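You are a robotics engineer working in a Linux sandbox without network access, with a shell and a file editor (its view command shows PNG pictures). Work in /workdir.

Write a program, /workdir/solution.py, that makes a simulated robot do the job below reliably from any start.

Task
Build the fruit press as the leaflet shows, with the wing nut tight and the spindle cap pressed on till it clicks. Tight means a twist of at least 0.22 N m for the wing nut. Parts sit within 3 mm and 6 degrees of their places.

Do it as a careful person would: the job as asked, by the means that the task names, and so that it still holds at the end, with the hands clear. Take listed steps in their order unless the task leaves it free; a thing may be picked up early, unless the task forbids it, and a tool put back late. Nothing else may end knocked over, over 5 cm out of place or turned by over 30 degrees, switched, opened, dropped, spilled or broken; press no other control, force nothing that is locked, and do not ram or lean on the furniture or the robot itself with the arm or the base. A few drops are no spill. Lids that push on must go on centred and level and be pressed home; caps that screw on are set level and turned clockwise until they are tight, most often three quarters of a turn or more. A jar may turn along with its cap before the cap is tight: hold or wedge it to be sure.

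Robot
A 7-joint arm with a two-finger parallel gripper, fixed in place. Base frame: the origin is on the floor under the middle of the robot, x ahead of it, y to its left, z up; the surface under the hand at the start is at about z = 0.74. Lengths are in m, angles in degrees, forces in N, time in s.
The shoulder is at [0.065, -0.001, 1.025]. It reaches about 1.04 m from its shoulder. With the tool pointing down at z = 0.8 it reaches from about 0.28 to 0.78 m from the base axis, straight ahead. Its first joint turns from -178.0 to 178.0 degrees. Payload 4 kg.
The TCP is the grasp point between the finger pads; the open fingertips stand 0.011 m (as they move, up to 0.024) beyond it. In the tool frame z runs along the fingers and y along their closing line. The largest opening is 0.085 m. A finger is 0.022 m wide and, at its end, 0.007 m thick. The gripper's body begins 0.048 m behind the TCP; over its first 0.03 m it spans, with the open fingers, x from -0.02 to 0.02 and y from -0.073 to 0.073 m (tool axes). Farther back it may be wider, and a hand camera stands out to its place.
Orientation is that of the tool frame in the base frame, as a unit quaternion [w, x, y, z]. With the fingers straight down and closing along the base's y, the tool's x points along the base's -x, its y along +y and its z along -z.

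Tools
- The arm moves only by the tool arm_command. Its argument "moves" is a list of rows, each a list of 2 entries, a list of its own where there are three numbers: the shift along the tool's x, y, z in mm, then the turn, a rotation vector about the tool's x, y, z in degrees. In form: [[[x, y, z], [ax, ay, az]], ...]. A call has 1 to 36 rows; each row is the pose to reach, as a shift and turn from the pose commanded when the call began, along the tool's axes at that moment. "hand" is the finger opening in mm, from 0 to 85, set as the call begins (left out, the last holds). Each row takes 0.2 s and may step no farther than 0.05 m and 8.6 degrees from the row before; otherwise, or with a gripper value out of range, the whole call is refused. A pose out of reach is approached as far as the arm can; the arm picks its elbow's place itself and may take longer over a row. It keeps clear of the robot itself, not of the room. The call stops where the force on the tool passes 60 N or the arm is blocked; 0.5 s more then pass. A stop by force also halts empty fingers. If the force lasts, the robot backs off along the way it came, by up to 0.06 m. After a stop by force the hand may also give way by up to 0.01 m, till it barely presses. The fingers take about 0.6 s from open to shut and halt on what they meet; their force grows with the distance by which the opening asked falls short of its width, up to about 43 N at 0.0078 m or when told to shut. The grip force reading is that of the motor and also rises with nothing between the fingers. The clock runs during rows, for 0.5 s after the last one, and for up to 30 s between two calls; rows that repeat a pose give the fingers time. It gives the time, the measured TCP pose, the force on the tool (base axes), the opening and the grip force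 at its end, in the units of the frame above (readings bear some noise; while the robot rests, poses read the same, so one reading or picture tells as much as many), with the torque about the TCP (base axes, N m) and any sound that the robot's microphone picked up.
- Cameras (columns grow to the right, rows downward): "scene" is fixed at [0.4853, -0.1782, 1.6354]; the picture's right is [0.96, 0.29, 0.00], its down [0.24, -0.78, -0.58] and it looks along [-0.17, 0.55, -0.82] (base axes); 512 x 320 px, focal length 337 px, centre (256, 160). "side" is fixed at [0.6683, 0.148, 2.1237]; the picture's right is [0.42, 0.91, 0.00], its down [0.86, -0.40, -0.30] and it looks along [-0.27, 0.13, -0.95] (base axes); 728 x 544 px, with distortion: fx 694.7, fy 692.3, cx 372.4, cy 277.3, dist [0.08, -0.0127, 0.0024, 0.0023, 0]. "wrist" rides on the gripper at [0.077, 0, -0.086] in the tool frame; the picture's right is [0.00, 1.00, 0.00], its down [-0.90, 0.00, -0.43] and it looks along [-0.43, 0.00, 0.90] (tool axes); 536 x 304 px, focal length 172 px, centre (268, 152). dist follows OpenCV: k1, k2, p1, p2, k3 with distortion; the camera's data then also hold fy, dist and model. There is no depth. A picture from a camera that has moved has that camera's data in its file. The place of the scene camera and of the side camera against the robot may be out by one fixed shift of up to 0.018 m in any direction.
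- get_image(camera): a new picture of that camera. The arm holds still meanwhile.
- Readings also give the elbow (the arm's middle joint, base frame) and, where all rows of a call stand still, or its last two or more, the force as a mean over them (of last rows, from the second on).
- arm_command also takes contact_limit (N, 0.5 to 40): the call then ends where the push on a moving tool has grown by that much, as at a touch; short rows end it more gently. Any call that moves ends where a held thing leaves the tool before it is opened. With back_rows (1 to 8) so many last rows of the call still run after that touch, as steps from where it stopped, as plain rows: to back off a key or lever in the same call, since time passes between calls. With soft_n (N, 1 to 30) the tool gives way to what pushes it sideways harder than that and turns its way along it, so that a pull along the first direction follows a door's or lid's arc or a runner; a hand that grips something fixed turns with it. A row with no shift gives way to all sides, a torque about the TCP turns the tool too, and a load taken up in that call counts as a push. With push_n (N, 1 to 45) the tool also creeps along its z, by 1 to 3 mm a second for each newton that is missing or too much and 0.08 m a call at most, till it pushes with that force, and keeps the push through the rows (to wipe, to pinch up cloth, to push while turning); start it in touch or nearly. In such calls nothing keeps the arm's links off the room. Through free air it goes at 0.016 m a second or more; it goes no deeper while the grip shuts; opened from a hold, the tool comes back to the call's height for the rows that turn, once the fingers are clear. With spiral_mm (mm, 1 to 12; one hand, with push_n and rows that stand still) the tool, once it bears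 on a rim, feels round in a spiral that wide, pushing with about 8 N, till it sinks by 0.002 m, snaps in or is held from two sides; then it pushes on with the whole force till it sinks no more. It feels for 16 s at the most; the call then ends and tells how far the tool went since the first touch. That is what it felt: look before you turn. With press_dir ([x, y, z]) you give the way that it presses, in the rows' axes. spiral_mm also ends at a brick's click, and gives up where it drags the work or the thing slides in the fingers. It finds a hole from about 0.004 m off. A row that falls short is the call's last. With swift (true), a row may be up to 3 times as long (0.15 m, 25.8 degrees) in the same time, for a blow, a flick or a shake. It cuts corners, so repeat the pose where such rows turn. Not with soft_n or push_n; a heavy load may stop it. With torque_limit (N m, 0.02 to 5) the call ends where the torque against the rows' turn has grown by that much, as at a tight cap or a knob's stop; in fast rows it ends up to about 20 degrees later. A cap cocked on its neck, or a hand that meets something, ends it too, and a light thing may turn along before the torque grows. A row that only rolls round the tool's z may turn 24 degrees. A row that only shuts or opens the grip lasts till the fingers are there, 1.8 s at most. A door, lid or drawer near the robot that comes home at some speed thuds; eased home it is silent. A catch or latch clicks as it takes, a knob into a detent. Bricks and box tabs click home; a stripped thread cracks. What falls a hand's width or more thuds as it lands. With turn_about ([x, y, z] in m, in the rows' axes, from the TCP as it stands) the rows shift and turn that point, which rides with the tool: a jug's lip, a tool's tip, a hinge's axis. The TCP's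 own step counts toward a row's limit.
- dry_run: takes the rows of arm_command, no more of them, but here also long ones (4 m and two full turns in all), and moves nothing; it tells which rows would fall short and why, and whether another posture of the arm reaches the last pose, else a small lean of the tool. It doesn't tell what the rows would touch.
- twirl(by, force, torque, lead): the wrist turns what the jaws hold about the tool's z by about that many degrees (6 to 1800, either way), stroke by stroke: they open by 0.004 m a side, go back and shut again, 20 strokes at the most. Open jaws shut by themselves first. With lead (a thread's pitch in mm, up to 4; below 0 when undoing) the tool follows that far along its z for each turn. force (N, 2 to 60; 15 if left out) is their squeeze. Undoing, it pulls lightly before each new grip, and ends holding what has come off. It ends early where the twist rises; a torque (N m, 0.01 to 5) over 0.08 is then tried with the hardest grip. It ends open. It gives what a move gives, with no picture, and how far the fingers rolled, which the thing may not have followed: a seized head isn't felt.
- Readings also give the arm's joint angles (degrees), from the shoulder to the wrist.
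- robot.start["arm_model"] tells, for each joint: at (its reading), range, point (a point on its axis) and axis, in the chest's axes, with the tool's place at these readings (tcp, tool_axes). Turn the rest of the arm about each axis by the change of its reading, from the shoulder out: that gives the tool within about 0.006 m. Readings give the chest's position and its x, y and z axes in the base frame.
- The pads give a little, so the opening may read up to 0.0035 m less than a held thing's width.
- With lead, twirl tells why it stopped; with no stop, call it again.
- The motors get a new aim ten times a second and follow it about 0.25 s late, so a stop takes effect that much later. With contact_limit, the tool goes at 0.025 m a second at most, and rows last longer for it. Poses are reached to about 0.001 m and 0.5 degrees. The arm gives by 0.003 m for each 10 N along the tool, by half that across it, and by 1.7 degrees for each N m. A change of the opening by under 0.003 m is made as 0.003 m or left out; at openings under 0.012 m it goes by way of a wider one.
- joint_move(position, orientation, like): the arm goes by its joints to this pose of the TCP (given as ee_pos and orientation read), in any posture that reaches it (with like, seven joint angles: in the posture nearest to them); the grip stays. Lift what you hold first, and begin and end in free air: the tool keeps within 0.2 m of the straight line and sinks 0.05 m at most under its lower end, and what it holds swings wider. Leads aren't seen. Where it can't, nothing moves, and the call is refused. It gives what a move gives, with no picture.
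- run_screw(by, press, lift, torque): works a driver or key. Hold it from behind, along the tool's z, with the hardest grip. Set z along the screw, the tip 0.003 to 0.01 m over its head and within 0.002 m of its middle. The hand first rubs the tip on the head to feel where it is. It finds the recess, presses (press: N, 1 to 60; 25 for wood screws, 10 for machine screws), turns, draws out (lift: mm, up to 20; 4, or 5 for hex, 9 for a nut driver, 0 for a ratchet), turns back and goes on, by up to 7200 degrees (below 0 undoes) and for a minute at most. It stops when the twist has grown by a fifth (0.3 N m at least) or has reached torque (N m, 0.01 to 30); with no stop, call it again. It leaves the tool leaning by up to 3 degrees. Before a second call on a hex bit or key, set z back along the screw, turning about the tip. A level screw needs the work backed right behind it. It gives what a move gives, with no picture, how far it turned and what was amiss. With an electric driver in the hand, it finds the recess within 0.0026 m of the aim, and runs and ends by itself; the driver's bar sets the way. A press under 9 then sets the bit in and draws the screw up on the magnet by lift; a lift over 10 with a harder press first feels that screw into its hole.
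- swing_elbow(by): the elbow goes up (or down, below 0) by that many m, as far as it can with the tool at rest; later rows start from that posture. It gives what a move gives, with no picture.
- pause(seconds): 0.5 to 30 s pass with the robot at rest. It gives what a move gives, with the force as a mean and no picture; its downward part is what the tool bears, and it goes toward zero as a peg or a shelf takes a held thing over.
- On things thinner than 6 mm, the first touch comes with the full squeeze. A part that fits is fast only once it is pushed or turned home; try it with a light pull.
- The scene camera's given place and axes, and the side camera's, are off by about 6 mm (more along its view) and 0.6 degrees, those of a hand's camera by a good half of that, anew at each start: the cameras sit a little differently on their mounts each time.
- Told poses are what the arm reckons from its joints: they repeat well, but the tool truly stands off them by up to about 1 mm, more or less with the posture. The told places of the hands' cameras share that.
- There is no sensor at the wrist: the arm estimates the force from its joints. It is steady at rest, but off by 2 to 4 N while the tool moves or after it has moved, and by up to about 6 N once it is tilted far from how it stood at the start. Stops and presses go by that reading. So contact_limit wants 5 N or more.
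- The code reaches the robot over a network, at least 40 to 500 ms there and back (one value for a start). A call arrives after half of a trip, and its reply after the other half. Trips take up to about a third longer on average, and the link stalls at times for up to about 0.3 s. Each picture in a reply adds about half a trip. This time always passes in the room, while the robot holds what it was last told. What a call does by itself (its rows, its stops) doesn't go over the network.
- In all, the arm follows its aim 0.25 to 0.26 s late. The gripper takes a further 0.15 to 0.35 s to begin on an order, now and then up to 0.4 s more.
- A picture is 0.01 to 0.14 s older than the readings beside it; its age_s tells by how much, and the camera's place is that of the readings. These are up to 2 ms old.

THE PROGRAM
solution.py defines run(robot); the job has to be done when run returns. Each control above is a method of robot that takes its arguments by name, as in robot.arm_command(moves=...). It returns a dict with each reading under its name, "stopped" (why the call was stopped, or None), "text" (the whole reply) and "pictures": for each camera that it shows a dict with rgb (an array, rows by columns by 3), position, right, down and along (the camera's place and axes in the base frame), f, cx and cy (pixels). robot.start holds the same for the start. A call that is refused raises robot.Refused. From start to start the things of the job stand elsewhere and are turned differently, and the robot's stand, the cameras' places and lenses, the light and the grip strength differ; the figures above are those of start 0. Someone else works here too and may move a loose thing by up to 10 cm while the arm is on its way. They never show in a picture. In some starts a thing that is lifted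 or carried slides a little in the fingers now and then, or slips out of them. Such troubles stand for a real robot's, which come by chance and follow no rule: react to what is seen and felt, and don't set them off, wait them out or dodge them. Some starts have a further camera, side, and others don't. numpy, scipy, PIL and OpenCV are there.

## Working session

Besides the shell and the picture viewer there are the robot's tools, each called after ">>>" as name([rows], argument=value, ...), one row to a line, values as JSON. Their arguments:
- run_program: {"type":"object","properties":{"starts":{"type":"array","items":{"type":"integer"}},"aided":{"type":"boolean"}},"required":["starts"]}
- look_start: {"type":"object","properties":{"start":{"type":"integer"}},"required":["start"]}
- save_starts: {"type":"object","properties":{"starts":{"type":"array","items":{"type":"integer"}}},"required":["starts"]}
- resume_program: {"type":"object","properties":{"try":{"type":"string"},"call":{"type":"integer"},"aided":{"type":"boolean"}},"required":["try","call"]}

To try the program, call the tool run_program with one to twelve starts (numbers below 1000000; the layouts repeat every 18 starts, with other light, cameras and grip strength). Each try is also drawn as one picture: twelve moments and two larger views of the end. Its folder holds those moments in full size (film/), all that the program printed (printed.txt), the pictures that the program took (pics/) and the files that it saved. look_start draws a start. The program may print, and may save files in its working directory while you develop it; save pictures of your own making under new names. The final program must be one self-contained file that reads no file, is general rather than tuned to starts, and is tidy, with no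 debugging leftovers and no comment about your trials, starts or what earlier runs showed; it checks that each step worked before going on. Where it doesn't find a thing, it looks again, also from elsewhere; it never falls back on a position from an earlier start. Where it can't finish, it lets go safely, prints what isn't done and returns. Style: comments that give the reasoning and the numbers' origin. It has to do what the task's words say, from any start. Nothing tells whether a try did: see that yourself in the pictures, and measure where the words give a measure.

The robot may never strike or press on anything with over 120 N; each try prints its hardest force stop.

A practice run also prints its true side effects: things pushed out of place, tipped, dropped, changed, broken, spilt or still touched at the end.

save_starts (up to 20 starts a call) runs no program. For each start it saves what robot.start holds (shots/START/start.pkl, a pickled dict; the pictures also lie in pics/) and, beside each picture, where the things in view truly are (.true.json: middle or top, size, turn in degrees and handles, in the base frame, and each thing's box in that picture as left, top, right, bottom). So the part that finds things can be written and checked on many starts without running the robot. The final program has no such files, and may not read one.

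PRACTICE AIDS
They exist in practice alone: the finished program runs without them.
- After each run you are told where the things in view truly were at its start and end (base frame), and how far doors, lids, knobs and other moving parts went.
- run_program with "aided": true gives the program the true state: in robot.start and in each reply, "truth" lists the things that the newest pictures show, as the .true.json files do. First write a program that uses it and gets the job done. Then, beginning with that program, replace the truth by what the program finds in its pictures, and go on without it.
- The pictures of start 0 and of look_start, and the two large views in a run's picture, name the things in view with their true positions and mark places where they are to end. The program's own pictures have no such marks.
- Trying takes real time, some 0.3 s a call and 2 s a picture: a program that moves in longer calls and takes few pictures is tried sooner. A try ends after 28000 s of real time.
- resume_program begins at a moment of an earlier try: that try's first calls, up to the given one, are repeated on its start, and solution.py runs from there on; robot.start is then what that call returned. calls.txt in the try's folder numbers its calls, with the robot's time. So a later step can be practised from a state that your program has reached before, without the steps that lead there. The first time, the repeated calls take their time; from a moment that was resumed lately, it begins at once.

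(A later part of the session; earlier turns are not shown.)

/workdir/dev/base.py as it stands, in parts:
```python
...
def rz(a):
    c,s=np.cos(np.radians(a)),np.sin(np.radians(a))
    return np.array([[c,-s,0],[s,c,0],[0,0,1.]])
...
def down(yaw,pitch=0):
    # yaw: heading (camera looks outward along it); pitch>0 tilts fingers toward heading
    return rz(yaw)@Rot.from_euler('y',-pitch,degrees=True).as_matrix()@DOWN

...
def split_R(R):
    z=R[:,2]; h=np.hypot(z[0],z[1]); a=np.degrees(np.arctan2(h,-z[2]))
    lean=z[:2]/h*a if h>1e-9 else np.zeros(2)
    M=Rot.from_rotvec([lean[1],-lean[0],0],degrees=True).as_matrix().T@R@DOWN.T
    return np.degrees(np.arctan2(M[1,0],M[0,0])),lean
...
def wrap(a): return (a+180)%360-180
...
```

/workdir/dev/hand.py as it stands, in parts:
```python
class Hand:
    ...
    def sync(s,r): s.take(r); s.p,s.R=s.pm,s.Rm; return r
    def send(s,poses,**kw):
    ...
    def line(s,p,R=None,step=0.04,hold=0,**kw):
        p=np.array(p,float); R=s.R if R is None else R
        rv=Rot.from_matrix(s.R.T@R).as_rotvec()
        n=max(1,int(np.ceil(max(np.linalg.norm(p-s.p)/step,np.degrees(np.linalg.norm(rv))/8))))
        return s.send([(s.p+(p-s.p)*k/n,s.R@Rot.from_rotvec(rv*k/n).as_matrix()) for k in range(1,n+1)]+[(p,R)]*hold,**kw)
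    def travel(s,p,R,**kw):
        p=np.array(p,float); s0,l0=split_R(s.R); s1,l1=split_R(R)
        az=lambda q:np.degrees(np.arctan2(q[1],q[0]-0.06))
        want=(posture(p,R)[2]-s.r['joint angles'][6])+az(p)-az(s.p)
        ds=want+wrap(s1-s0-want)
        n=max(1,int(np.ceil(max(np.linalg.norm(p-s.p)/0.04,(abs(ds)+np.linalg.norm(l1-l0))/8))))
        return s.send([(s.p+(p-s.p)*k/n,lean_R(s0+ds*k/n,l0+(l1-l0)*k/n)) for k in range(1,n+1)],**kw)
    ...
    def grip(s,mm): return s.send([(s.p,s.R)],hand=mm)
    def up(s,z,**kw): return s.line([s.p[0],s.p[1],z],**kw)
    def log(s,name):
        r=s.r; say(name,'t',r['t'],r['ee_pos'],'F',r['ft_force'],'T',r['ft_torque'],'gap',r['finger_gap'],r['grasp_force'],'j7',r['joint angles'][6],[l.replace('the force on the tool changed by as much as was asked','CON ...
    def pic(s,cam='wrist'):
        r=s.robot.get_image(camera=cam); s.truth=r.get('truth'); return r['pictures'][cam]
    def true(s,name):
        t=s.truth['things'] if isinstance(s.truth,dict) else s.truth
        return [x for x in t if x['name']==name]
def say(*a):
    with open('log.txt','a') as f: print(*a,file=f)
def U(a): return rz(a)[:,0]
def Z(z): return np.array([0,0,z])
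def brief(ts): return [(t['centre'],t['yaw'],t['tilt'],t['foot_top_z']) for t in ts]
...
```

View /workdir/start0/pics/000_side.png

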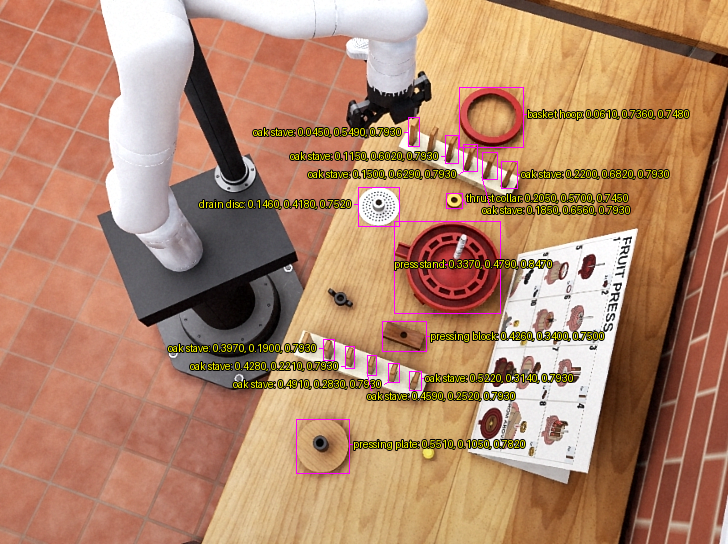

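View /workdir/start0/pics/000_scene.png

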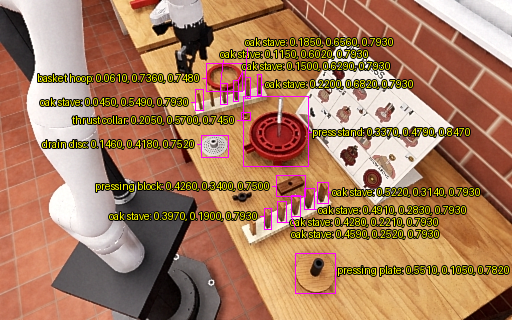

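```bash
cd /workdir; ls runs/*/pics | head -150; cat runs/009_start0/log.txt | cut -c1-220; cat shots/0/pics/*wrist.true.json | head -40; ls shots/0 shots/0/pics
```

```text
runs/002_start0/pics:
000_scene.json
000_scene.png
000_side.json
000_side.png
000_wrist.json
000_wrist.png
004_wrist.json
004_wrist.png
006_wrist.json
006_wrist.png
008_wrist.json
008_wrist.png
011_wrist.json
011_wrist.png
013_wrist.json
013_wrist.png
015_wrist.json
015_wrist.png
018_wrist.json
018_wrist.png
020_wrist.json
020_wrist.png
026_wrist.json
026_wrist.png
031_wrist.json
031_wrist.png
037_wrist.json
037_wrist.png
042_wrist.json
042_wrist.png
047_wrist.json
047_wrist.png
052_wrist.json
052_wrist.png
058_wrist.json
058_wrist.png
063_wrist.json
063_wrist.png

runs/003_start0/pics:
000_scene.json
000_scene.png
000_side.json
000_side.png
000_wrist.json
000_wrist.png
002_wrist.json
002_wrist.png
005_wrist.json
005_wrist.png
007_wrist.json
007_wrist.png
010_wrist.json
010_wrist.png
012_wrist.json
012_wrist.png
015_wrist.json
015_wrist.png
017_wrist.json
017_wrist.png
020_wrist.json
020_wrist.png
024_wrist.json
024_wrist.png
026_wrist.json
026_wrist.png
029_wrist.json
029_wrist.png
031_wrist.json
031_wrist.png
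035_wrist.json
035_wrist.png
039_wrist.json
039_wrist.png
041_wrist.json
041_wrist.png
043_wrist.json
043_wrist.png
049_wrist.json
049_wrist.png
051_wrist.json
051_wrist.png
052_scene.json
052_scene.png
053_side.json
053_side.png

runs/005_start0/pics:
000_scene.json
000_scene.png
000_side.json
000_side.png
000_wrist.json
000_wrist.png
003_wrist.json
003_wrist.png
008_wrist.json
008_wrist.png
014_wrist.json
014_wrist.png
016_wrist.json
016_wrist.png
022_wrist.json
022_wrist.png
027_wrist.json
027_wrist.png
032_wrist.json
032_wrist.png
037_wrist.json
037_wrist.png
039_wrist.json
039_wrist.png
045_wrist.json
045_wrist.png
047_wrist.json
047_wrist.png
052_wrist.json
052_wrist.png
055_wrist.json
055_wrist.png
058_wrist.json
058_wrist.png
064_wrist.json
064_wrist.png
066_wrist.json
066_wrist.png
073_side.json
073_side.png
074_wrist.json
074_wrist.png
077_side.json
077_side.png
078_wrist.json
078_wrist.png
080_side.json
080_side.png
081_wrist.json
081_wrist.png
083_side.json
083_side.png
085_wrist.json
085_wrist.png
089_side.json
089_side.png

runs/006_start0/pics:
000_scene.json
000_scene.png
000_side.json
[([0.551, 0.105, 0.782], -156.0, 0, [0.74, 0.825])]
plate t 328.2 [0.5558, 0.1032, 0.8285] F [1.3, -2.4, 0.2] T [0.28, 0.19, -0.02] gap 0.0255 42.5 j7 -18.1 []
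[([0.345, 0.49, 0.999], 154.0, 0, [0.957, 1.042])]
seat t 342.8 [0.3472, 0.4843, 0.8945] F [0.5, -3.7, 0.0] T [0.14, 0.28, 0.03] gap 0.0255 43.1 j7 -100.3 ['stopped in row 17: CONTACT']
[([0.346, 0.488, 0.849], 155.0, 1, [0.805, 0.892])]
[([0.426, 0.34, 0.75], -136.0, 0, [0.74, 0.76])]
block t 356.4 [0.4267, 0.3403, 0.7665] F [0.2, 0.1, 0.7] T [-0.08, -0.01, 0.09] gap 0.0319 43.0 j7 -29.2 []
[([0.346, 0.489, 0.968], 135.0, 1, [0.958, 0.979])]
seat t 367.6 [0.3469, 0.4888, 0.918] F [-0.6, -1.0, 2.5] T [0.12, -0.01, -0.03] gap 0.0319 42.8 j7 -114.6 ['stopped in row 15: CONTACT']
[([0.346, 0.489, 0.901], 135.0, 0, [0.891, 0.911])]
[([0.205, 0.57, 0.745], -10.0, 0, [0.74, 0.75])]
collar t 378.4 [0.2054, 0.5702, 0.765] F [1.1, -0.4, -0.3] T [0.05, 0.05, 0.04] gap 0.0312 42.7 j7 -133.3 []
[([0.347, 0.488, 0.964], -11.0, 0, [0.959, 0.969])]
seat t 386.7 [0.3471, 0.4886, 0.9359] F [-0.2, -0.6, 1.2] T [-0.04, 0.16, 0.09] gap 0.0312 42.5 j7 -114.0 ['stopped in row 11: CONTACT']
[([0.347, 0.489, 0.916], -11.0, 0, [0.911, 0.921])]
nut t 399.4 [0.3013, 0.2575, 0.7666] F [0.4, -0.1, -0.6] T [-0.07, 0.11, 0.07] gap 0.0258 42.3 j7 -54.4 []
nut on t 412.9 [0.3467, 0.4882, 0.9574] F [-0.5, 1.0, 1.7] T [-0.23, 0.02, 0.09] gap 0.0255 43.2 j7 118.3 ['stopped in row 18: CONTACT']
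{"time_s": 0.0, "things": [{"name": "press stand", "centre": [0.337, 0.479, 0.847], "size": [0.188, 0.214, 0.215], "yaw": -45.0, "tilt": 0, "foot_top_z": [0.74, 0.955], "box": [245, 160, 321, 270]}, {"name": "drain disc", "centre": [0.146, 0.418, 0.752], "size": [0.09, 0.09, 0.024], "yaw": -35.0, "tilt": 0, "foot_top_z": [0.74, 0.764], "box": [235, 97, 275, 136]}, {"name": "pressing plate", "centre": [0.551, 0.105, 0.782], "size": [0.1, 0.1, 0.085], "yaw": -156.0, "tilt": 0, "foot_top_z": [0.74, 0.825]}, {"name": "basket hoop", "centre": [0.061, 0.736, 0.748], "size": [0.138, 0.138, 0.017], "yaw": -133.0, "tilt": 0, "foot_top_z": [0.74, 0.757], "box": [372, 37, 450, 113]}, {"name": "pressing block", "centre": [0.426, 0.34, 0.75], "size": [0.08, 0.032, 0.02], "yaw": -136.0, "tilt": 0, "foot_top_z": [0.74, 0.76], "box": [216, 199, 244, 224]}, {"name": "thrust collar", "centre": [0.205, 0.57, 0.745], "size": [0.032, 0.032, 0.01], "yaw": -10.0, "tilt": 0, "foot_top_z": [0.74, 0.75], "box": [311, 135, 325, 149]}, {"name": "oak stave", "centre": [0.22, 0.682, 0.793], "size": [0.022, 0.01, 0.095], "yaw": -53.0, "tilt": 0, "foot_top_z": [0.746, 0.841], "box": [361, 150, 393, 172]}, {"name": "oak stave", "centre": [0.491, 0.283, 0.793], "size": [0.022, 0.01, 0.095], "yaw": -45.0, "tilt": 0, "foot_top_z": [0.746, 0.841], "box": [201, 228, 217, 258]}, {"name": "oak stave", "centre": [0.115, 0.602, 0.793], "size": [0.022, 0.01, 0.095], "yaw": -53.0, "tilt": 0, "foot_top_z": [0.746, 0.841], "box": [335, 101, 366, 121]}, {"name": "oak stave", "centre": [0.397, 0.19, 0.793], "size": [0.022, 0.01, 0.095], "yaw": -45.0, "tilt": 0, "foot_top_z": [0.746, 0.841]}, {"name": "oak stave", "centre": [0.522, 0.314, 0.793], "size": [0.022, 0.01, 0.095], "yaw": -45.0, "tilt": 0, "foot_top_z": [0.746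, 0.841], "box": [214, 235, 228, 265]}, {"name": "oak stave", "centre": [0.15, 0.629, 0.793], "size": [0.022, 0.01, 0.095], "yaw": -53.0, "tilt": 0, "foot_top_z": [0.746, 0.841], "box": [344, 119, 376, 140]}, {"name": "oak stave", "centre": [0.428, 0.221, 0.793], "size": [0.022, 0.01, 0.095], "yaw": -45.0, "tilt": 0, "foot_top_z": [0.746, 0.841]}, {"name": "oak stave", "centre": [0.045, 0.549, 0.793], "size": [0.022, 0.01, 0.095], "yaw": -53.0, "tilt": 0, "foot_top_z": [0.746, 0.841], "box": [314, 61, 343, 76]}, {"name": "oak stave", "centre": [0.185, 0.656, 0.793], "size": [0.022, 0.01, 0.095], "yaw": -53.0, "tilt": 0, "foot_top_z": [0.746, 0.841], "box": [353, 135, 385, 157]}, {"name": "oak stave", "centre": [0.459, 0.252, 0.793], "size": [0.022, 0.01, 0.095], "yaw": -45.0, "tilt": 0, "foot_top_z": [0.746, 0.841], "box": [187, 220, 205, 250]}]}shots/0:
pics
start.pkl

shots/0/pics:
000_scene.json
000_scene.png
000_scene.true.json
000_side.json
000_side.png
000_side.true.json
000_wrist.json
000_wrist.png
000_wrist.true.json
```

```bash
cd /workdir; cat > dev/e9.py <<'EOF'
def roll(h,deg,step=20,**kw):
    n=int(np.ceil(abs(deg)/step)); p,R=h.p,h.R
    return h.send([(p,R@rz(deg*k/n)) for k in range(1,n+1)],**kw)
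def pick(h,P,R,zg,op,zup,name,off=0):
    for k in range(3):
        h.travel(P+off+Z(0.93),R,hand=op); h.line(P+off+Z(zg),R,step=0.02); h.grip(0); h.log(name); h.up(zup); h.log('lifted')
        if h.r['finger_gap']>0.01 and not h.r['stopped']: return
def run(robot):
    h=Hand(robot)
    P=np.array([0.5517,0.1042,0]); R=down(150,38); off=-0.003*U(150)
    h.travel([0.3,0.3,1.05],down(150),hand=45)
    pick(h,P,R,0.828,45,1.06,'plate',off); R=down(100,38); off=-0.003*U(100)
    h.travel(S+off+Z(1.06),R); h.line(S+off+Z(1.047),R)
    h.line(S+off+Z(0.885),R,step=0.01,contact_limit=8); h.log('seat')
    h.grip(36); h.line(h.p-0.04*R[:,2],R); h.up(1.02)
    pick(h,np.array([0.4268,0.340,0]),down(-136+360),0.7665,50,1.0,'block'); R=down(135)
    h.travel(S+Z(1.0),R); h.line(S+Z(0.985),R)
    h.line(S+Z(0.91),R,step=0.005,contact_limit=8); h.log('seat'); h.grip(42); h.up(1.0)
    h.travel(np.array([0.2052,0.570,1.0]),R)
    pick(h,np.array([0.2052,0.570,0]),R,0.7655,46,1.0,'collar')
    h.travel(S+Z(1.0),R); h.line(S+Z(0.984),R)
    h.line(S+Z(0.93),R,step=0.005,contact_limit=8); h.log('seat'); h.grip(42); h.up(1.0)
    h.travel(np.array([0.3012,0.2578,1.0]),down(205))
    pick(h,np.array([0.3012,0.2578,0]),down(205),0.7665,40,1.0,'nut')
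    R=down(30); h.travel(S+Z(1.0),R); h.line(S+Z(0.985),R); h.pic()
    h.line(S+Z(0.94),R,step=0.002,contact_limit=8); h.log('nut on'); h.pic()
    for k in range(14):
        s0=split_R(h.Rm)[0]
        roll(h,180,step=15,push_n=6,torque_limit=0.3); turned=wrap(s0-split_R(h.Rm)[0]-90)+90
        h.log('turn %d %.0f'%(k,turned))
        if h.r['stopped']: break
        z=h.pm[2]; psi=split_R(h.Rm)[0]
        h.grip(70); roll(h,-180); h.line(S+Z(z),down(psi+180)); h.grip(0); h.log('regrip')
    h.pic(); say(brief(h.true('pressing block')),brief(h.true('press stand')))
    for k in range(5):
        roll(h,3,step=3); h.log('more'); 
    h.grip(50); h.log('open'); h.up(1.0); h.pic(); say(brief(h.true('pressing block')),brief(h.true('press stand')))
EOF
cat dev/base.py dev/hand.py dev/e9.py > solution.py
```

```text
(no output)
```

>>> resume_program(try="runs/008_start0", call=174, aided=true)

```text
start 0: the program ran to its end; ended at 574 s after 99 calls; force stops 0; side effects: none; picture: runs/011_start0/film.png
truly, at the start (base frame, m): press stand middle [0.337, 0.479, 0.847], turned -45.0 degrees; drain disc middle [0.146, 0.418, 0.752], turned -35.0 degrees; pressing plate middle [0.551, 0.105, 0.782], turned -156.0 degrees; basket hoop middle [0.061, 0.736, 0.748], turned -133.0 degrees; pressing block middle [0.426, 0.34, 0.75], turned -136.0 degrees; thrust collar middle [0.205, 0.57, 0.745], turned -10.0 degrees; oak stave middle [0.22, 0.682, 0.793], turned -53.0 degrees; oak stave middle [0.491, 0.283, 0.793], turned -45.0 degrees; oak stave middle [0.115, 0.602, 0.793], turned -53.0 degrees; oak stave middle [0.397, 0.19, 0.793], turned -45.0 degrees; oak stave middle [0.522, 0.314, 0.793], turned -45.0 degrees; oak stave middle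 [0.15, 0.629, 0.793], turned -53.0 degrees; oak stave middle [0.428, 0.221, 0.793], turned -45.0 degrees; oak stave middle [0.045, 0.549, 0.793], turned -53.0 degrees; oak stave middle [0.185, 0.656, 0.793], turned -53.0 degrees; oak stave middle [0.459, 0.252, 0.793], turned -45.0 degrees
truly, at the end (base frame, m): press stand middle [0.329, 0.491, 0.847], turned -54.0 degrees; drain disc middle [0.339, 0.499, 0.794], turned -95.0 degrees; pressing plate middle [0.339, 0.499, 0.848], turned 14.0 degrees; basket hoop middle [0.339, 0.497, 0.872], turned -143.0 degrees; pressing block middle [0.34, 0.498, 0.901], turned 94.0 degrees; thrust collar middle [0.34, 0.498, 0.916], turned 77.0 degrees; oak stave middle [0.282, 0.493, 0.829], turned -84.0 degrees; oak stave middle [0.386, 0.533, 0.829], turned -54.0 degrees; oak stave middle [0.345, 0.441, 0.829], turned 7.0 degrees; oak stave middle [0.305, 0.545, 0.829], turned -144.0 degrees; oak stave middle [0.396, 0.504, 0.829], turned -84.0 degrees; oak stave middle [0.315, 0.445, 0.829], turned -24.0 degrees; oak stave middle [0.333, 0.556, 0.829], turned 6.0 degrees; oak stave middle [0.392, 0.475, 0.829], turned -114.0 degrees; oak stave middle [0.292, 0.464, 0.829], turned -54.0 degrees; oak stave middle [0.362, 0.551, 0.829], turned -24.0 degrees
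```

```bash
cd /workdir; cat runs/011_start0/log.txt | cut -c1-330; ls runs/011_start0 runs/011_start0/pics
```

```text
plate t 328.1 [0.5556, 0.104, 0.8278] F [1.0, -1.4, -0.9] T [0.32, 0.29, 0.13] gap 0.0255 42.3 j7 -18.0 []
lifted t 331.1 [0.5553, 0.1033, 1.0065] F [0.4, -0.8, -3.5] T [0.2, 0.34, 0.04] gap 0.0255 42.5 j7 -47.6 ['out of reach, approached as far as the arm can: row 5 (row 5: joint 6 at its end (1 is at the shoulder); short by 0.015 m and 0.0 degrees)']
seat t 343.1 [0.3478, 0.4849, 0.894] F [0.3, -2.0, 0.4] T [0.15, 0.21, 0.09] gap 0.0255 43.0 j7 -102.3 ['stopped in row 17: CONTACT']
block t 356.3 [0.4261, 0.3399, 0.7662] F [-0.2, 0.3, 0.5] T [-0.07, -0.02, 0.09] gap 0.0319 42.5 j7 -30.4 []
lifted t 358.2 [0.4262, 0.3409, 0.9999] F [0.1, 0.4, -1.5] T [-0.13, 0.03, 0.07] gap 0.0319 43.5 j7 -19.2 []
seat t 366.6 [0.347, 0.4891, 0.9171] F [0.6, -1.2, 2.5] T [-0.01, 0.0, 0.0] gap 0.0319 43.5 j7 -116.1 ['stopped in row 15: CONTACT']
collar t 377.3 [0.2051, 0.5691, 0.7656] F [-0.2, -0.5, 1.8] T [0.05, -0.07, 0.11] gap 0.0312 43.2 j7 -133.8 []
lifted t 378.9 [0.2053, 0.5695, 0.8926] F [0.4, -0.7, -0.4] T [0.11, 0.08, 0.03] gap 0.0205 0.0 j7 -131.4 ['stopped in row 4: the held thing left the tool; the commanded pose is now the measured one']
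collar t 384.8 [0.2056, 0.5699, 0.7658] F [-0.2, 0.6, 0.3] T [-0.14, -0.03, 0.0] gap 0.0296 42.3 j7 -133.2 []
lifted t 386.8 [0.2049, 0.5694, 1.0001] F [0.4, 0.5, -1.9] T [-0.03, 0.02, 0.06] gap 0.0296 42.5 j7 -128.5 []
seat t 392.6 [0.3471, 0.4888, 0.9368] F [0.1, 0.0, 0.6] T [-0.13, 0.03, 0.02] gap 0.0296 42.5 j7 -114.5 ['stopped in row 11: CONTACT']
nut t 403.4 [0.3017, 0.2573, 0.7666] F [0.4, -0.3, -0.2] T [-0.01, 0.09, 0.08] gap 0.0255 43.5 j7 -56.0 []
lifted t 405.4 [0.301, 0.2572, 1.0004] F [-0.5, 0.5, -1.4] T [-0.14, -0.09, -0.01] gap 0.0255 43.0 j7 -32.6 []
nut on t 416.5 [0.3465, 0.4878, 0.958] F [0.4, 0.2, 0.8] T [-0.03, 0.01, 0.09] gap 0.0255 42.8 j7 117.7 ['stopped in row 18: CONTACT']
turn 0 180 t 422.3 [0.347, 0.4881, 0.9572] F [-1.2, -1.0, 5.2] T [-0.06, -0.08, 0.09] gap 0.0255 43.1 j7 -43.7 []
regrip t 430.5 [0.3471, 0.4882, 0.9544] F [-0.2, -0.9, -0.4] T [0.12, 0.01, 0.07] gap 0.0255 42.3 j7 116.5 []
turn 1 180 t 435.9 [0.3464, 0.4879, 0.9535] F [-0.3, -3.1, 4.9] T [-0.14, 0.12, 0.04] gap 0.0255 42.7 j7 -45.4 []
regrip t 444.8 [0.3474, 0.4884, 0.9504] F [1.1, -1.9, -0.4] T [-0.04, 0.07, -0.13] gap 0.0255 42.6 j7 117.5 []
turn 2 180 t 453.3 [0.3462, 0.488, 0.9493] F [-0.9, -5.0, 6.5] T [-0.07, 0.15, 0.16] gap 0.0255 42.6 j7 -43.2 []
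regrip t 462.0 [0.3476, 0.4884, 0.9461] F [0.9, -1.1, -0.6] T [-0.28, 0.05, -0.05] gap 0.0255 43.3 j7 116.2 []
turn 3 180 t 469.0 [0.346, 0.4878, 0.945] F [-2.1, -6.8, 6.7] T [0.0, 0.21, 0.03] gap 0.0255 43.2 j7 -45.4 []
regrip t 477.1 [0.3482, 0.4895, 0.9416] F [-0.3, 0.3, 0.4] T [-0.12, -0.02, 0.05] gap 0.0315 42.5 j7 115.8 []
turn 4 180 t 482.5 [0.3467, 0.4883, 0.9416] F [-3.2, -5.1, 6.6] T [-0.07, 0.25, 0.09] gap 0.0315 42.6 j7 -45.2 []
regrip t 491.0 [0.3482, 0.4894, 0.9379] F [0.2, -1.1, -0.1] T [0.17, 0.04, -0.08] gap 0.0315 42.1 j7 115.6 []
turn 5 180 t 501.1 [0.3466, 0.488, 0.9381] F [-4.3, -4.5, 6.0] T [-0.09, 0.09, -0.01] gap 0.0315 42.6 j7 -45.7 []
regrip t 509.6 [0.3482, 0.49, 0.9344] F [1.3, -0.6, -0.2] T [0.06, 0.24, -0.03] gap 0.0319 42.6 j7 115.6 []
turn 6 180 t 518.9 [0.3463, 0.4876, 0.9345] F [-4.6, -8.1, 7.1] T [-0.05, 0.12, 0.12] gap 0.0319 42.5 j7 -45.6 []
regrip t 527.4 [0.3497, 0.4907, 0.9343] F [1.4, -0.5, 4.2] T [-0.06, -0.03, 0.04] gap 0.0319 42.2 j7 115.3 []
turn 7 180 t 532.9 [0.3436, 0.4868, 0.9343] F [-6.9, -10.9, 6.0] T [0.05, 0.42, 0.05] gap 0.0319 42.2 j7 -46.0 []
regrip t 541.0 [0.3521, 0.492, 0.9342] F [0.9, -0.9, 2.7] T [-0.09, 0.18, -0.01] gap 0.0319 43.2 j7 115.3 []
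turn 8 179 t 550.4 [0.342, 0.4923, 0.9368] F [-12.7, -5.8, 5.3] T [0.07, 0.46, 0.08] gap 0.0319 43.3 j7 -45.8 []
regrip t 559.9 [0.3519, 0.4961, 0.9403] F [-5.4, 12.5, 5.0] T [0.31, 0.11, -0.19] gap 0.0296 42.3 j7 115.3 []
turn 9 96 t 565.4 [0.3442, 0.4925, 0.9395] F [-5.0, 1.4, -1.5] T [0.17, 0.44, 0.12] gap 0.0296 42.8 j7 27.4 ['stopped in row 7: the torque grew by the amount asked; the commanded pose is now the measured one']
[([0.341, 0.497, 0.902], 94.0, 1, [0.891, 0.912])] [([0.33, 0.49, 0.848], -54.0, 1, [0.739, 0.957])]
more t 566.7 [0.3435, 0.4924, 0.9395] F [-5.8, 1.1, -1.5] T [0.18, 0.29, 0.09] gap 0.0296 43.1 j7 24.7 []
more t 567.6 [0.3432, 0.4926, 0.9396] F [-4.4, 2.2, -1.1] T [0.1, 0.5, 0.01] gap 0.0296 42.9 j7 21.9 []
more t 568.6 [0.3435, 0.4921, 0.9398] F [-6.2, 0.5, -0.4] T [0.05, 0.34, 0.07] gap 0.0296 42.2 j7 19.5 []
more t 569.5 [0.3434, 0.4921, 0.9399] F [-7.6, 0.4, -0.3] T [0.05, 0.2, 0.09] gap 0.0296 43.2 j7 17.1 []
more t 570.5 [0.3426, 0.4917, 0.9397] F [-6.8, 0.7, -0.7] T [-0.08, 0.28, -0.04] gap 0.0296 42.8 j7 14.1 []
open t 572.6 [0.341, 0.4924, 0.939] F [1.4, -0.3, 0.7] T [-0.02, 0.2, 0.08] gap 0.0509 0.1 j7 13.9 []
[([0.34, 0.498, 0.901], 94.0, 0, [0.891, 0.911])] [([0.329, 0.491, 0.847], -54.0, 0, [0.74, 0.955])]
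runs/011_start0:
calls.txt
film
film.png
log.txt
pics
printed.txt
solution.py

runs/011_start0/pics:
211_wrist.json
211_wrist.png
257_wrist.json
257_wrist.png
260_wrist.json
260_wrist.png
312_wrist.json
312_wrist.png
320_wrist.json
320_wrist.png
```

View /workdir/runs/011_start0/film.png

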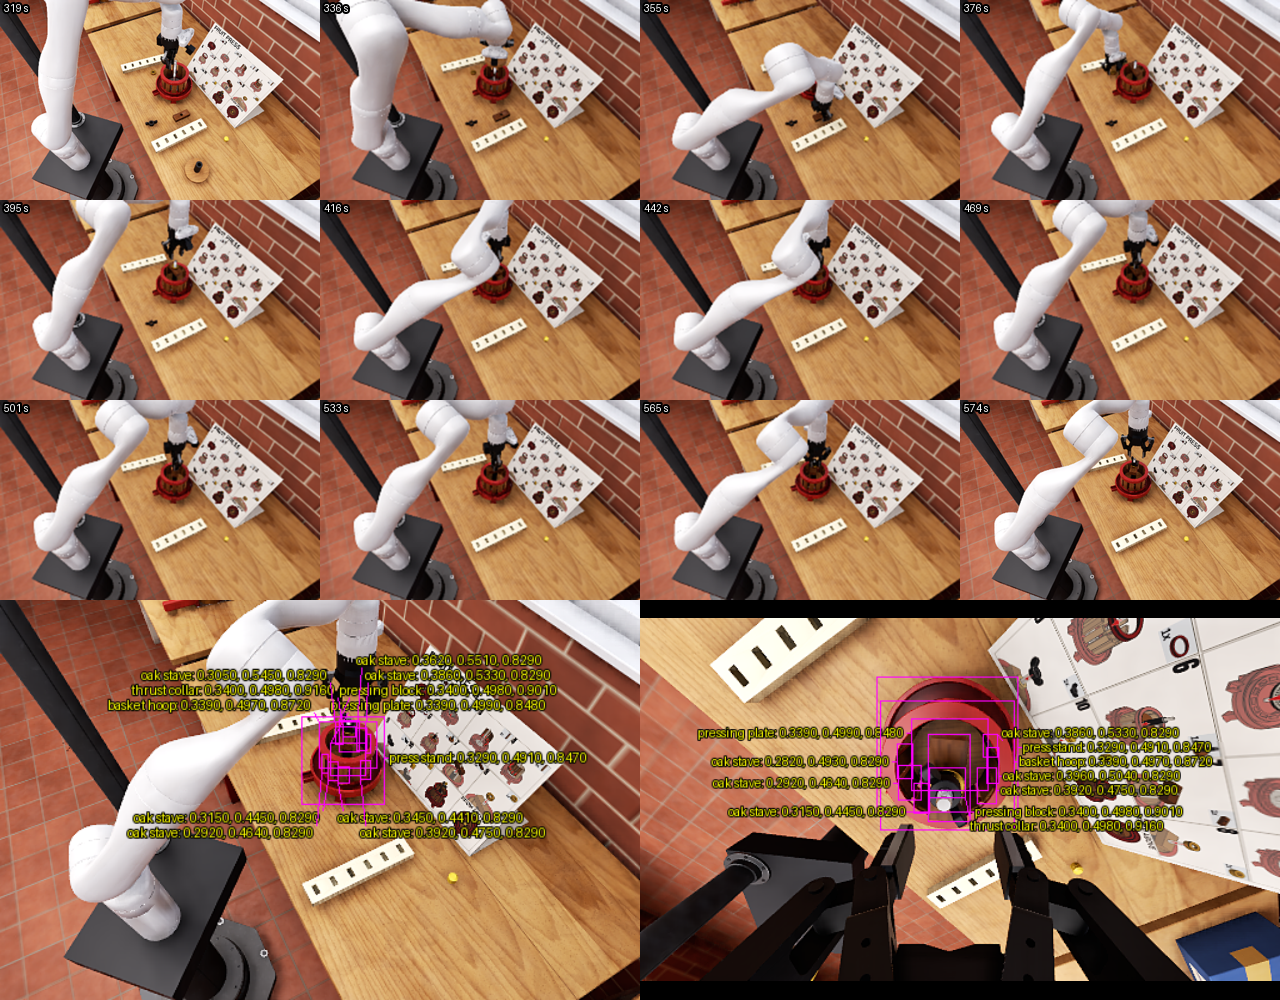

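```bash
cd /workdir; python3 -c "
import cv2,numpy as np
ims=[cv2.imread('runs/011_start0/pics/%s_wrist.png'%k)[90:270,178:358] for k in ('257','260','312','320')]
cv2.imwrite('v/a.png',np.hstack([cv2.resize(i,None,fx=2.2,fy=2.2,interpolation=cv2.INTER_CUBIC) for i in ims]))
"; sed -n 255,270p runs/011_start0/calls.txt | cut -c1-200; ls runs/011_start0/film
```

```text
255 534.9 s arm_command
256 538.6 s arm_command
257 539.5 s arm_command
258 541.0 s arm_command
259 550.4 s arm_command
260 553.4 s arm_command
261 557.2 s arm_command
262 558.1 s arm_command
263 559.9 s arm_command
264 565.4 s arm_command
265 565.6 s get_image
266 566.7 s arm_command
267 567.6 s arm_command
268 568.6 s arm_command
269 569.5 s arm_command
270 570.5 s arm_command
00_319s.png
01_336s.png
02_355s.png
03_376s.png
04_395s.png
05_416s.png
06_442s.png
07_469s.png
08_501s.png
09_533s.png
10_565s.png
11_574s.png
```

View /workdir/v/a.png

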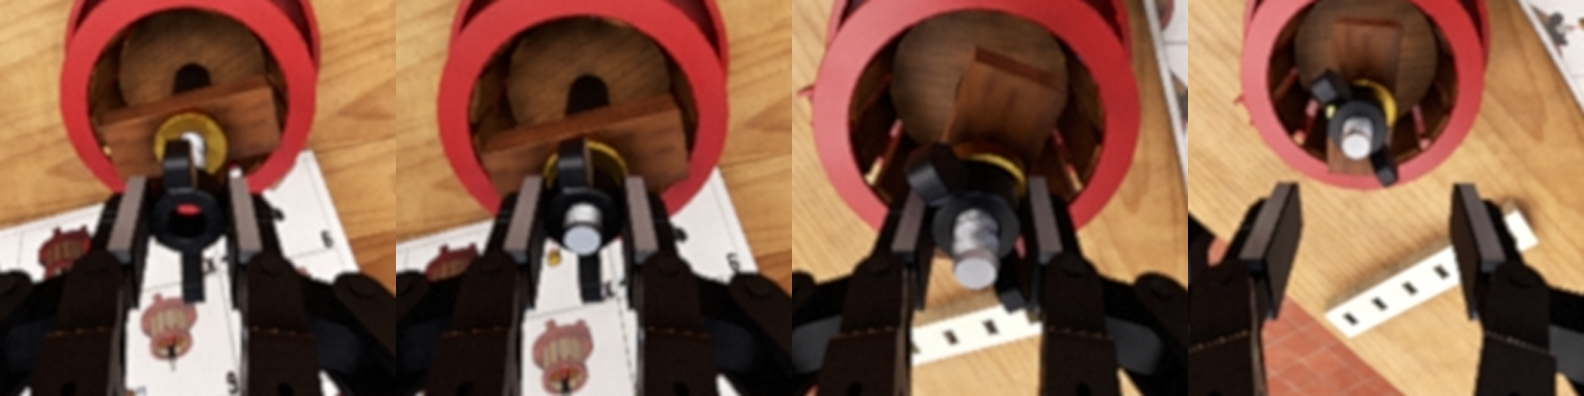

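```bash
cd /workdir; python3 - <<'EOF'
s=open('dev/e9.py').read()
i=s.index("    for k in range(14):")
s=s[:i]+'''    z0=h.pm[2]; total=0
    def screw(deg,step,lead=0.002,**kw):
        n=int(np.ceil(abs(deg)/step)); p,R=h.p,h.R
        return h.send([(p-Z(lead*deg/360*k/n),R@rz(deg*k/n)) for k in range(1,n+1)],**kw)
    def back(deg):
        z=h.pm[2]; h.grip(70); h.sync(h.r); h.log('opened'); psi=split_R(h.R)[0]
        screw(-deg,24,0); h.log('back'); h.line(S+Z(z),down(psi+deg)); h.grip(0); h.log('regrip')
    h.line(h.p-Z(0.001))
    for k in range(3):
        s0=split_R(h.Rm)[0]; deg=(180,360,360)[k]
        screw(deg,20,torque_limit=0.2); h.log('turn %d %.0f'%(k,wrap(s0-split_R(h.Rm)[0]))); total+=deg
        say(h.r['joint angles'],h.r['elbow'])
        if h.r['stopped']: break
        back((180,360,180)[k]+(0,0,0)[k]) if k else back(180)
    h.pic(); say(brief(h.true('pressing block')),brief(h.true('press stand')))
    for k in range(60):
        if h.r['joint angles'][6]<-120: back(180)
        s0=split_R(h.Rm)[0]
        screw(45,9,torque_limit=0.15); total+=wrap(s0-split_R(h.Rm)[0]); h.log('slow %.0f'%total)
        if h.r['stopped']: break
    h.pic(); say(brief(h.true('pressing block')),brief(h.true('press stand')))
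    for k in range(12):
        h.send([(h.p,h.R@rz(4))]*4); h.log('more %.1f'%split_R(h.Rm)[0]); 
        if k%2: h.pic(); say(brief(h.true('pressing block')),brief(h.true('press stand')))
        if k==0: say(h.r['text'])
        if abs(h.r['ft_torque'][2])>0.6: break
    h.grip(50); h.log('open'); h.up(1.0); h.pic(); say(brief(h.true('pressing block')),brief(h.true('press stand')))
'''
s=s.replace("R=down(30); h.travel(S+Z(1.0),R)","R=down(30); h.travel(S+Z(1.0),R)")
open('dev/e10.py','w').write(s)
EOF
cat dev/base.py dev/hand.py dev/e10.py > solution.py
```

```text
(no output)
```

>>> resume_program(try="runs/008_start0", call=174, aided=true)

```text
start 0: the program ran to its end; ended at 479 s after 80 calls; force stops 0; side effects: none; picture: runs/012_start0/film.png
truly, at the start (base frame, m): press stand middle [0.337, 0.479, 0.847], turned -45.0 degrees; drain disc middle [0.146, 0.418, 0.752], turned -35.0 degrees; pressing plate middle [0.551, 0.105, 0.782], turned -156.0 degrees; basket hoop middle [0.061, 0.736, 0.748], turned -133.0 degrees; pressing block middle [0.426, 0.34, 0.75], turned -136.0 degrees; thrust collar middle [0.205, 0.57, 0.745], turned -10.0 degrees; oak stave middle [0.22, 0.682, 0.793], turned -53.0 degrees; oak stave middle [0.491, 0.283, 0.793], turned -45.0 degrees; oak stave middle [0.115, 0.602, 0.793], turned -53.0 degrees; oak stave middle [0.397, 0.19, 0.793], turned -45.0 degrees; oak stave middle [0.522, 0.314, 0.793], turned -45.0 degrees; oak stave middle [0.15, 0.629, 0.793], turned -53.0 degrees; oak stave middle [0.428, 0.221, 0.793], turned -45.0 degrees; oak stave middle [0.045, 0.549, 0.793], turned -53.0 degrees; oak stave middle [0.185, 0.656, 0.793], turned -53.0 degrees; oak stave middle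 [0.459, 0.252, 0.793], turned -45.0 degrees
truly, at the end (base frame, m): press stand middle [0.337, 0.479, 0.847], turned -45.0 degrees; drain disc middle [0.346, 0.489, 0.794], turned -85.0 degrees; pressing plate middle [0.346, 0.488, 0.848], turned 159.0 degrees; basket hoop middle [0.346, 0.487, 0.872], turned -133.0 degrees; pressing block middle [0.346, 0.489, 0.901], turned 135.0 degrees; thrust collar middle [0.346, 0.489, 0.916], turned -14.0 degrees; oak stave middle [0.291, 0.473, 0.829], turned -75.0 degrees; oak stave middle [0.387, 0.529, 0.829], turned -45.0 degrees; oak stave middle [0.361, 0.432, 0.829], turned 16.0 degrees; oak stave middle [0.306, 0.529, 0.829], turned -135.0 degrees; oak stave middle [0.402, 0.503, 0.829], turned -75.0 degrees; oak stave middle [0.331, 0.432, 0.829], turned -15.0 degrees; oak stave middle [0.331, 0.544, 0.829], turned 15.0 degrees; oak stave middle [0.402, 0.474, 0.829], turned -105.0 degrees; oak stave middle [0.305, 0.447, 0.829], turned -45.0 degrees; oak stave middle [0.361, 0.544, 0.829], turned -15.0 degrees
```

```bash
cd /workdir; cat runs/012_start0/log.txt | cut -c1-260
```

```text
plate t 327.9 [0.5558, 0.1035, 0.8279] F [0.9, -2.1, 0.2] T [0.33, 0.17, -0.04] gap 0.0255 43.2 j7 -18.2 []
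lifted t 330.8 [0.5552, 0.1036, 1.0052] F [0.1, -1.7, -4.5] T [0.37, 0.36, -0.17] gap 0.0255 42.8 j7 -45.7 ['out of reach, approached as far as the arm can: row 5 (row 5: joint 6 at its end (1 is at the shoulder); short by 0.016 m and 0.0 degrees)']
seat t 341.9 [0.3475, 0.4838, 0.8943] F [-0.2, -3.1, 0.2] T [0.26, 0.11, 0.01] gap 0.0251 43.6 j7 -96.0 ['stopped in row 17: CONTACT']
block t 355.3 [0.4267, 0.3398, 0.7666] F [-0.5, 1.0, 1.0] T [-0.26, -0.14, 0.01] gap 0.0319 42.5 j7 -27.1 []
lifted t 357.4 [0.4267, 0.3403, 1.0005] F [0.2, 0.0, -0.2] T [0.0, 0.08, 0.05] gap 0.0319 42.6 j7 -16.4 []
seat t 365.8 [0.347, 0.4887, 0.9176] F [-0.6, -0.8, 1.5] T [-0.02, 0.03, 0.07] gap 0.0319 43.5 j7 -112.4 ['stopped in row 16: CONTACT']
collar t 376.2 [0.2055, 0.5693, 0.7648] F [0.5, -0.1, 1.0] T [-0.06, 0.02, -0.07] gap 0.0312 42.9 j7 -130.8 []
lifted t 379.0 [0.2056, 0.5688, 0.9987] F [0.6, 0.2, 0.0] T [-0.02, 0.14, 0.0] gap 0.0312 42.9 j7 -127.0 []
seat t 384.9 [0.3472, 0.4883, 0.9358] F [-1.3, 0.8, 1.8] T [-0.11, -0.17, 0.0] gap 0.0308 43.0 j7 -112.2 ['stopped in row 11: CONTACT']
nut t 396.4 [0.3004, 0.258, 0.7667] F [-0.1, -1.0, 0.5] T [0.02, -0.07, 0.01] gap 0.0255 42.7 j7 -48.0 []
lifted t 398.3 [0.3003, 0.2578, 0.9997] F [0.8, 0.5, -1.8] T [-0.15, 0.17, -0.04] gap 0.0255 43.0 j7 -29.5 []
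nut on t 409.5 [0.347, 0.4884, 0.9582] F [0.9, -0.5, 2.3] T [0.01, 0.17, 0.01] gap 0.0255 42.8 j7 120.3 ['stopped in row 17: CONTACT']
turn 0 -180 t 413.9 [0.3462, 0.488, 0.9573] F [-2.1, -4.1, 2.8] T [-0.17, -0.02, -0.01] gap 0.0255 42.7 j7 -0.4 []
[88.4, 50.0, 65.6, 68.8, -44.7, 86.5, -0.4] [0.0781, 0.326, 1.2909]
opened t 416.1 [0.346, 0.4885, 0.9574] F [-0.6, -0.9, 0.8] T [0.06, -0.07, 0.05] gap 0.0703 0.0 j7 -0.6 []
back t 419.2 [0.3471, 0.4885, 0.9562] F [0.1, -0.3, 0.9] T [0.06, 0.02, 0.09] gap 0.0703 0.1 j7 118.2 []
regrip t 421.7 [0.3476, 0.4886, 0.9561] F [-0.4, 2.1, -0.2] T [0.19, 0.15, 0.0] gap 0.0255 42.8 j7 118.3 []
turn 1 -0 t 427.8 [0.3474, 0.4887, 0.9544] F [0.3, 1.0, -0.1] T [0.28, 0.2, 0.09] gap 0.0255 43.1 j7 -171.5 []
[92.1, 61.3, 88.5, 68.8, -62.3, 98.8, -171.5] [0.058, 0.3717, 1.2219]
opened t 429.5 [0.3476, 0.4884, 0.9547] F [-0.9, -0.3, -0.4] T [0.07, -0.16, 0.12] gap 0.0699 0.0 j7 -171.8 []
back t 435.7 [0.3475, 0.4885, 0.9543] F [0.7, -0.8, 0.7] T [0.1, 0.03, 0.0] gap 0.0699 0.0 j7 118.4 []
regrip t 438.6 [0.3467, 0.4881, 0.9544] F [0.5, -0.7, 1.0] T [0.15, 0.12, -0.01] gap 0.0255 42.9 j7 118.5 []
turn 2 0 t 445.3 [0.3464, 0.4879, 0.9525] F [0.8, 0.1, 2.5] T [-0.15, 0.13, 0.04] gap 0.0255 43.1 j7 -171.0 []
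[92.3, 61.6, 89.1, 69.4, -62.9, 98.8, -171.0] [0.0559, 0.373, 1.2191]
opened t 447.2 [0.3463, 0.4881, 0.9523] F [0.2, 0.2, -0.7] T [-0.1, 0.05, 0.06] gap 0.0703 0.0 j7 -171.2 []
back t 450.5 [0.3469, 0.4883, 0.9518] F [-0.2, 0.5, 0.5] T [-0.08, 0.04, -0.02] gap 0.0703 0.0 j7 -50.7 []
regrip t 453.0 [0.3474, 0.4886, 0.9527] F [-0.3, -0.2, 0.2] T [-0.28, -0.18, -0.03] gap 0.0255 42.9 j7 -50.8 []
[([0.346, 0.489, 0.901], 135.0, 0, [0.891, 0.911])] [([0.337, 0.479, 0.847], -45.0, 0, [0.74, 0.955])]
slow 925 t 455.2 [0.3475, 0.4882, 0.9526] F [-0.2, 0.0, -0.6] T [0.0, 0.01, -0.05] gap 0.0255 42.8 j7 -72.8 ['stopped in row 4: the torque grew by the amount asked; the commanded pose is now the measured one']
[([0.346, 0.489, 0.901], 135.0, 0, [0.891, 0.911])] [([0.337, 0.479, 0.847], -45.0, 0, [0.74, 0.955])]
more -179.3 t 457.1 [0.3475, 0.4882, 0.9526] F [0.1, 0.1, 0.0] T [-0.09, 0.01, -0.02] gap 0.0255 43.2 j7 -76.4 []
t: 457.1
ee_pos: [0.3475, 0.4882, 0.9526]
orientation: [-0.001, 1.0, 0.006, 0.001]
ft_force: [0.1, 0.1, 0.0]
mean force: [0.06, 0.1, 0.05]
ft_torque: [-0.09, 0.01, -0.02]
finger_gap: 0.0255
grasp_force: 43.2
joint angles: [41.1, 44.5, -38.6, 66.6, 26.7, 77.3, -76.4]
elbow: [0.2841, 0.1872, 1.3278]
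joints allow a turn about the tool's z of: [140.0, -270.0]
chest position: [0.0001, -0.0, 1.0249]
chest axes: [[1.0, 0.0, 0.0], [0.0, 1.0, 0.0], [0.0, 0.0, 1.0]]
more 176.7 t 458.7 [0.3475, 0.4881, 0.9525] F [0.2, -0.1, 0.5] T [-0.07, 0.04, 0.13] gap 0.0255 42.4 j7 -79.9 []
[([0.346, 0.489, 0.901], 135.0, 0, [0.891, 0.911])] [([0.337, 0.479, 0.847], -45.0, 0, [0.74, 0.955])]
more 172.8 t 460.6 [0.3475, 0.4881, 0.9525] F [0.1, 0.8, -0.8] T [-0.2, 0.11, 0.03] gap 0.0255 43.2 j7 -83.3 []
more 169.0 t 462.2 [0.3476, 0.4878, 0.9522] F [0.2, 0.2, -0.8] T [-0.19, 0.12, -0.03] gap 0.0255 42.9 j7 -86.7 []
[([0.346, 0.489, 0.901], 135.0, 0, [0.891, 0.911])] [([0.337, 0.479, 0.847], -45.0, 0, [0.74, 0.955])]
more 164.7 t 464.1 [0.3476, 0.4877, 0.9522] F [0.2, -0.6, -0.4] T [0.01, 0.04, -0.11] gap 0.0255 42.1 j7 -90.5 []
more 160.9 t 465.6 [0.3476, 0.4877, 0.9522] F [-0.3, -0.6, 0.3] T [-0.06, -0.03, 0.08] gap 0.0255 42.9 j7 -93.8 []
[([0.346, 0.489, 0.901], 135.0, 0, [0.891, 0.911])] [([0.337, 0.479, 0.847], -45.0, 0, [0.74, 0.955])]
more 156.7 t 467.5 [0.3475, 0.4876, 0.9522] F [0.0, -1.1, 0.6] T [0.05, 0.05, -0.02] gap 0.0255 42.2 j7 -97.5 []
more 152.6 t 469.1 [0.3475, 0.4876, 0.9521] F [0.6, -1.5, 1.0] T [0.24, 0.1, 0.06] gap 0.0255 42.8 j7 -101.0 []
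[([0.346, 0.489, 0.901], 135.0, 0, [0.891, 0.911])] [([0.337, 0.479, 0.847], -45.0, 0, [0.74, 0.955])]
more 148.7 t 471.0 [0.3475, 0.4875, 0.9521] F [0.9, -0.5, 0.4] T [0.02, 0.18, 0.08] gap 0.0255 42.6 j7 -104.5 []
more 144.8 t 472.5 [0.3474, 0.4875, 0.9521] F [-0.6, -0.2, -0.3] T [-0.11, -0.05, 0.05] gap 0.0255 42.8 j7 -108.5 []
[([0.346, 0.489, 0.901], 135.0, 0, [0.891, 0.911])] [([0.337, 0.479, 0.847], -45.0, 0, [0.74, 0.955])]
more 140.6 t 474.4 [0.3474, 0.4875, 0.9521] F [0.6, 0.2, -0.6] T [-0.13, 0.11, -0.01] gap 0.0255 42.6 j7 -112.3 []
more 136.9 t 476.0 [0.3474, 0.4874, 0.9521] F [-0.2, -2.3, 0.7] T [-0.14, -0.03, 0.05] gap 0.0255 42.8 j7 -115.6 []
[([0.346, 0.489, 0.901], 135.0, 0, [0.891, 0.911])] [([0.337, 0.479, 0.847], -45.0, 0, [0.74, 0.955])]
open t 477.7 [0.3472, 0.488, 0.9521] F [-0.2, -0.2, 0.9] T [-0.07, -0.11, 0.04] gap 0.0509 0.1 j7 -115.6 []
[([0.346, 0.489, 0.901], 135.0, 0, [0.891, 0.911])] [([0.337, 0.479, 0.847], -45.0, 0, [0.74, 0.955])]
```

```bash
cd /workdir; python3 - <<'EOF'
s=open('dev/e10.py').read()
i=s.index("    for k in range(3):\n        s0=")
s=s[:i]+'''    for k,deg in enumerate((180,360,360,360,360)):
        s0=split_R(h.Rm)[0]
        screw(deg,20,torque_limit=0.3); h.log('turn %d %.0f'%(k,wrap(s0-split_R(h.Rm)[0]))); total+=deg
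        if h.r['stopped']: break
        back(deg)
    h.pic(); say(brief(h.true('pressing block')),brief(h.true('press stand')))
    hi=0
    for k in range(50):
        if h.r['joint angles'][6]<-150: back(360)
        s0=split_R(h.Rm)[0]; st=4 if hi else 8
        h.send([(h.p-Z(0.002*st/360),h.R@rz(st))]*2); total+=wrap(s0-split_R(h.Rm)[0]); h.log('more %.1f'%total)
        if abs(h.r['ft_torque'][2])>0.17:
            hi+=1; h.pic(); say(brief(h.true('pressing block')),brief(h.true('press stand')))
        if abs(h.r['ft_torque'][2])>0.7 or hi>14: break
    h.grip(50); h.log('open'); h.up(1.0); h.pic(); say(brief(h.true('pressing block')),brief(h.true('press stand')))
'''
open('dev/e11.py','w').write(s)
EOF
cat dev/base.py dev/hand.py dev/e11.py > solution.py
```

```text
(no output)
```

>>> resume_program(try="runs/008_start0", call=174, aided=true)

```text
start 0: the program ran to its end; ended at 563 s after 124 calls; force stops 0; side effects: none; picture: runs/013_start0/film.png
truly, at the start (base frame, m): press stand middle [0.337, 0.479, 0.847], turned -45.0 degrees; drain disc middle [0.146, 0.418, 0.752], turned -35.0 degrees; pressing plate middle [0.551, 0.105, 0.782], turned -156.0 degrees; basket hoop middle [0.061, 0.736, 0.748], turned -133.0 degrees; pressing block middle [0.426, 0.34, 0.75], turned -136.0 degrees; thrust collar middle [0.205, 0.57, 0.745], turned -10.0 degrees; oak stave middle [0.22, 0.682, 0.793], turned -53.0 degrees; oak stave middle [0.491, 0.283, 0.793], turned -45.0 degrees; oak stave middle [0.115, 0.602, 0.793], turned -53.0 degrees; oak stave middle [0.397, 0.19, 0.793], turned -45.0 degrees; oak stave middle [0.522, 0.314, 0.793], turned -45.0 degrees; oak stave middle [0.15, 0.629, 0.793], turned -53.0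 degrees; oak stave middle [0.428, 0.221, 0.793], turned -45.0 degrees; oak stave middle [0.045, 0.549, 0.793], turned -53.0 degrees; oak stave middle [0.185, 0.656, 0.793], turned -53.0 degrees; oak stave middle [0.459, 0.252, 0.793], turned -45.0 degrees
truly, at the end (base frame, m): press stand middle [0.337, 0.479, 0.847], turned -45.0 degrees; drain disc middle [0.346, 0.489, 0.794], turned -85.0 degrees; pressing plate middle [0.347, 0.488, 0.848], turned 155.0 degrees; basket hoop middle [0.346, 0.487, 0.872], turned -134.0 degrees; pressing block middle [0.346, 0.489, 0.901], turned 135.0 degrees; thrust collar middle [0.347, 0.489, 0.916], turned -11.0 degrees; oak stave middle [0.387, 0.529, 0.829], turned -45.0 degrees; oak stave middle [0.361, 0.432, 0.829], turned 16.0 degrees; oak stave middle [0.305, 0.529, 0.829], turned -135.0 degrees; oak stave middle [0.402, 0.503, 0.829], turned -75.0 degrees; oak stave middle [0.331, 0.432, 0.829], turned -15.0 degrees; oak stave middle [0.331, 0.544, 0.829], turned 15.0 degrees; oak stave middle [0.403, 0.473, 0.829], turned -105.0 degrees; oak stave middle [0.305, 0.447, 0.829], turned -45.0 degrees; oak stave middle [0.361, 0.544, 0.829], turned -15.0 degrees; oak stave middle [0.387, 0.447, 0.829], turned 45.0 degrees
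```

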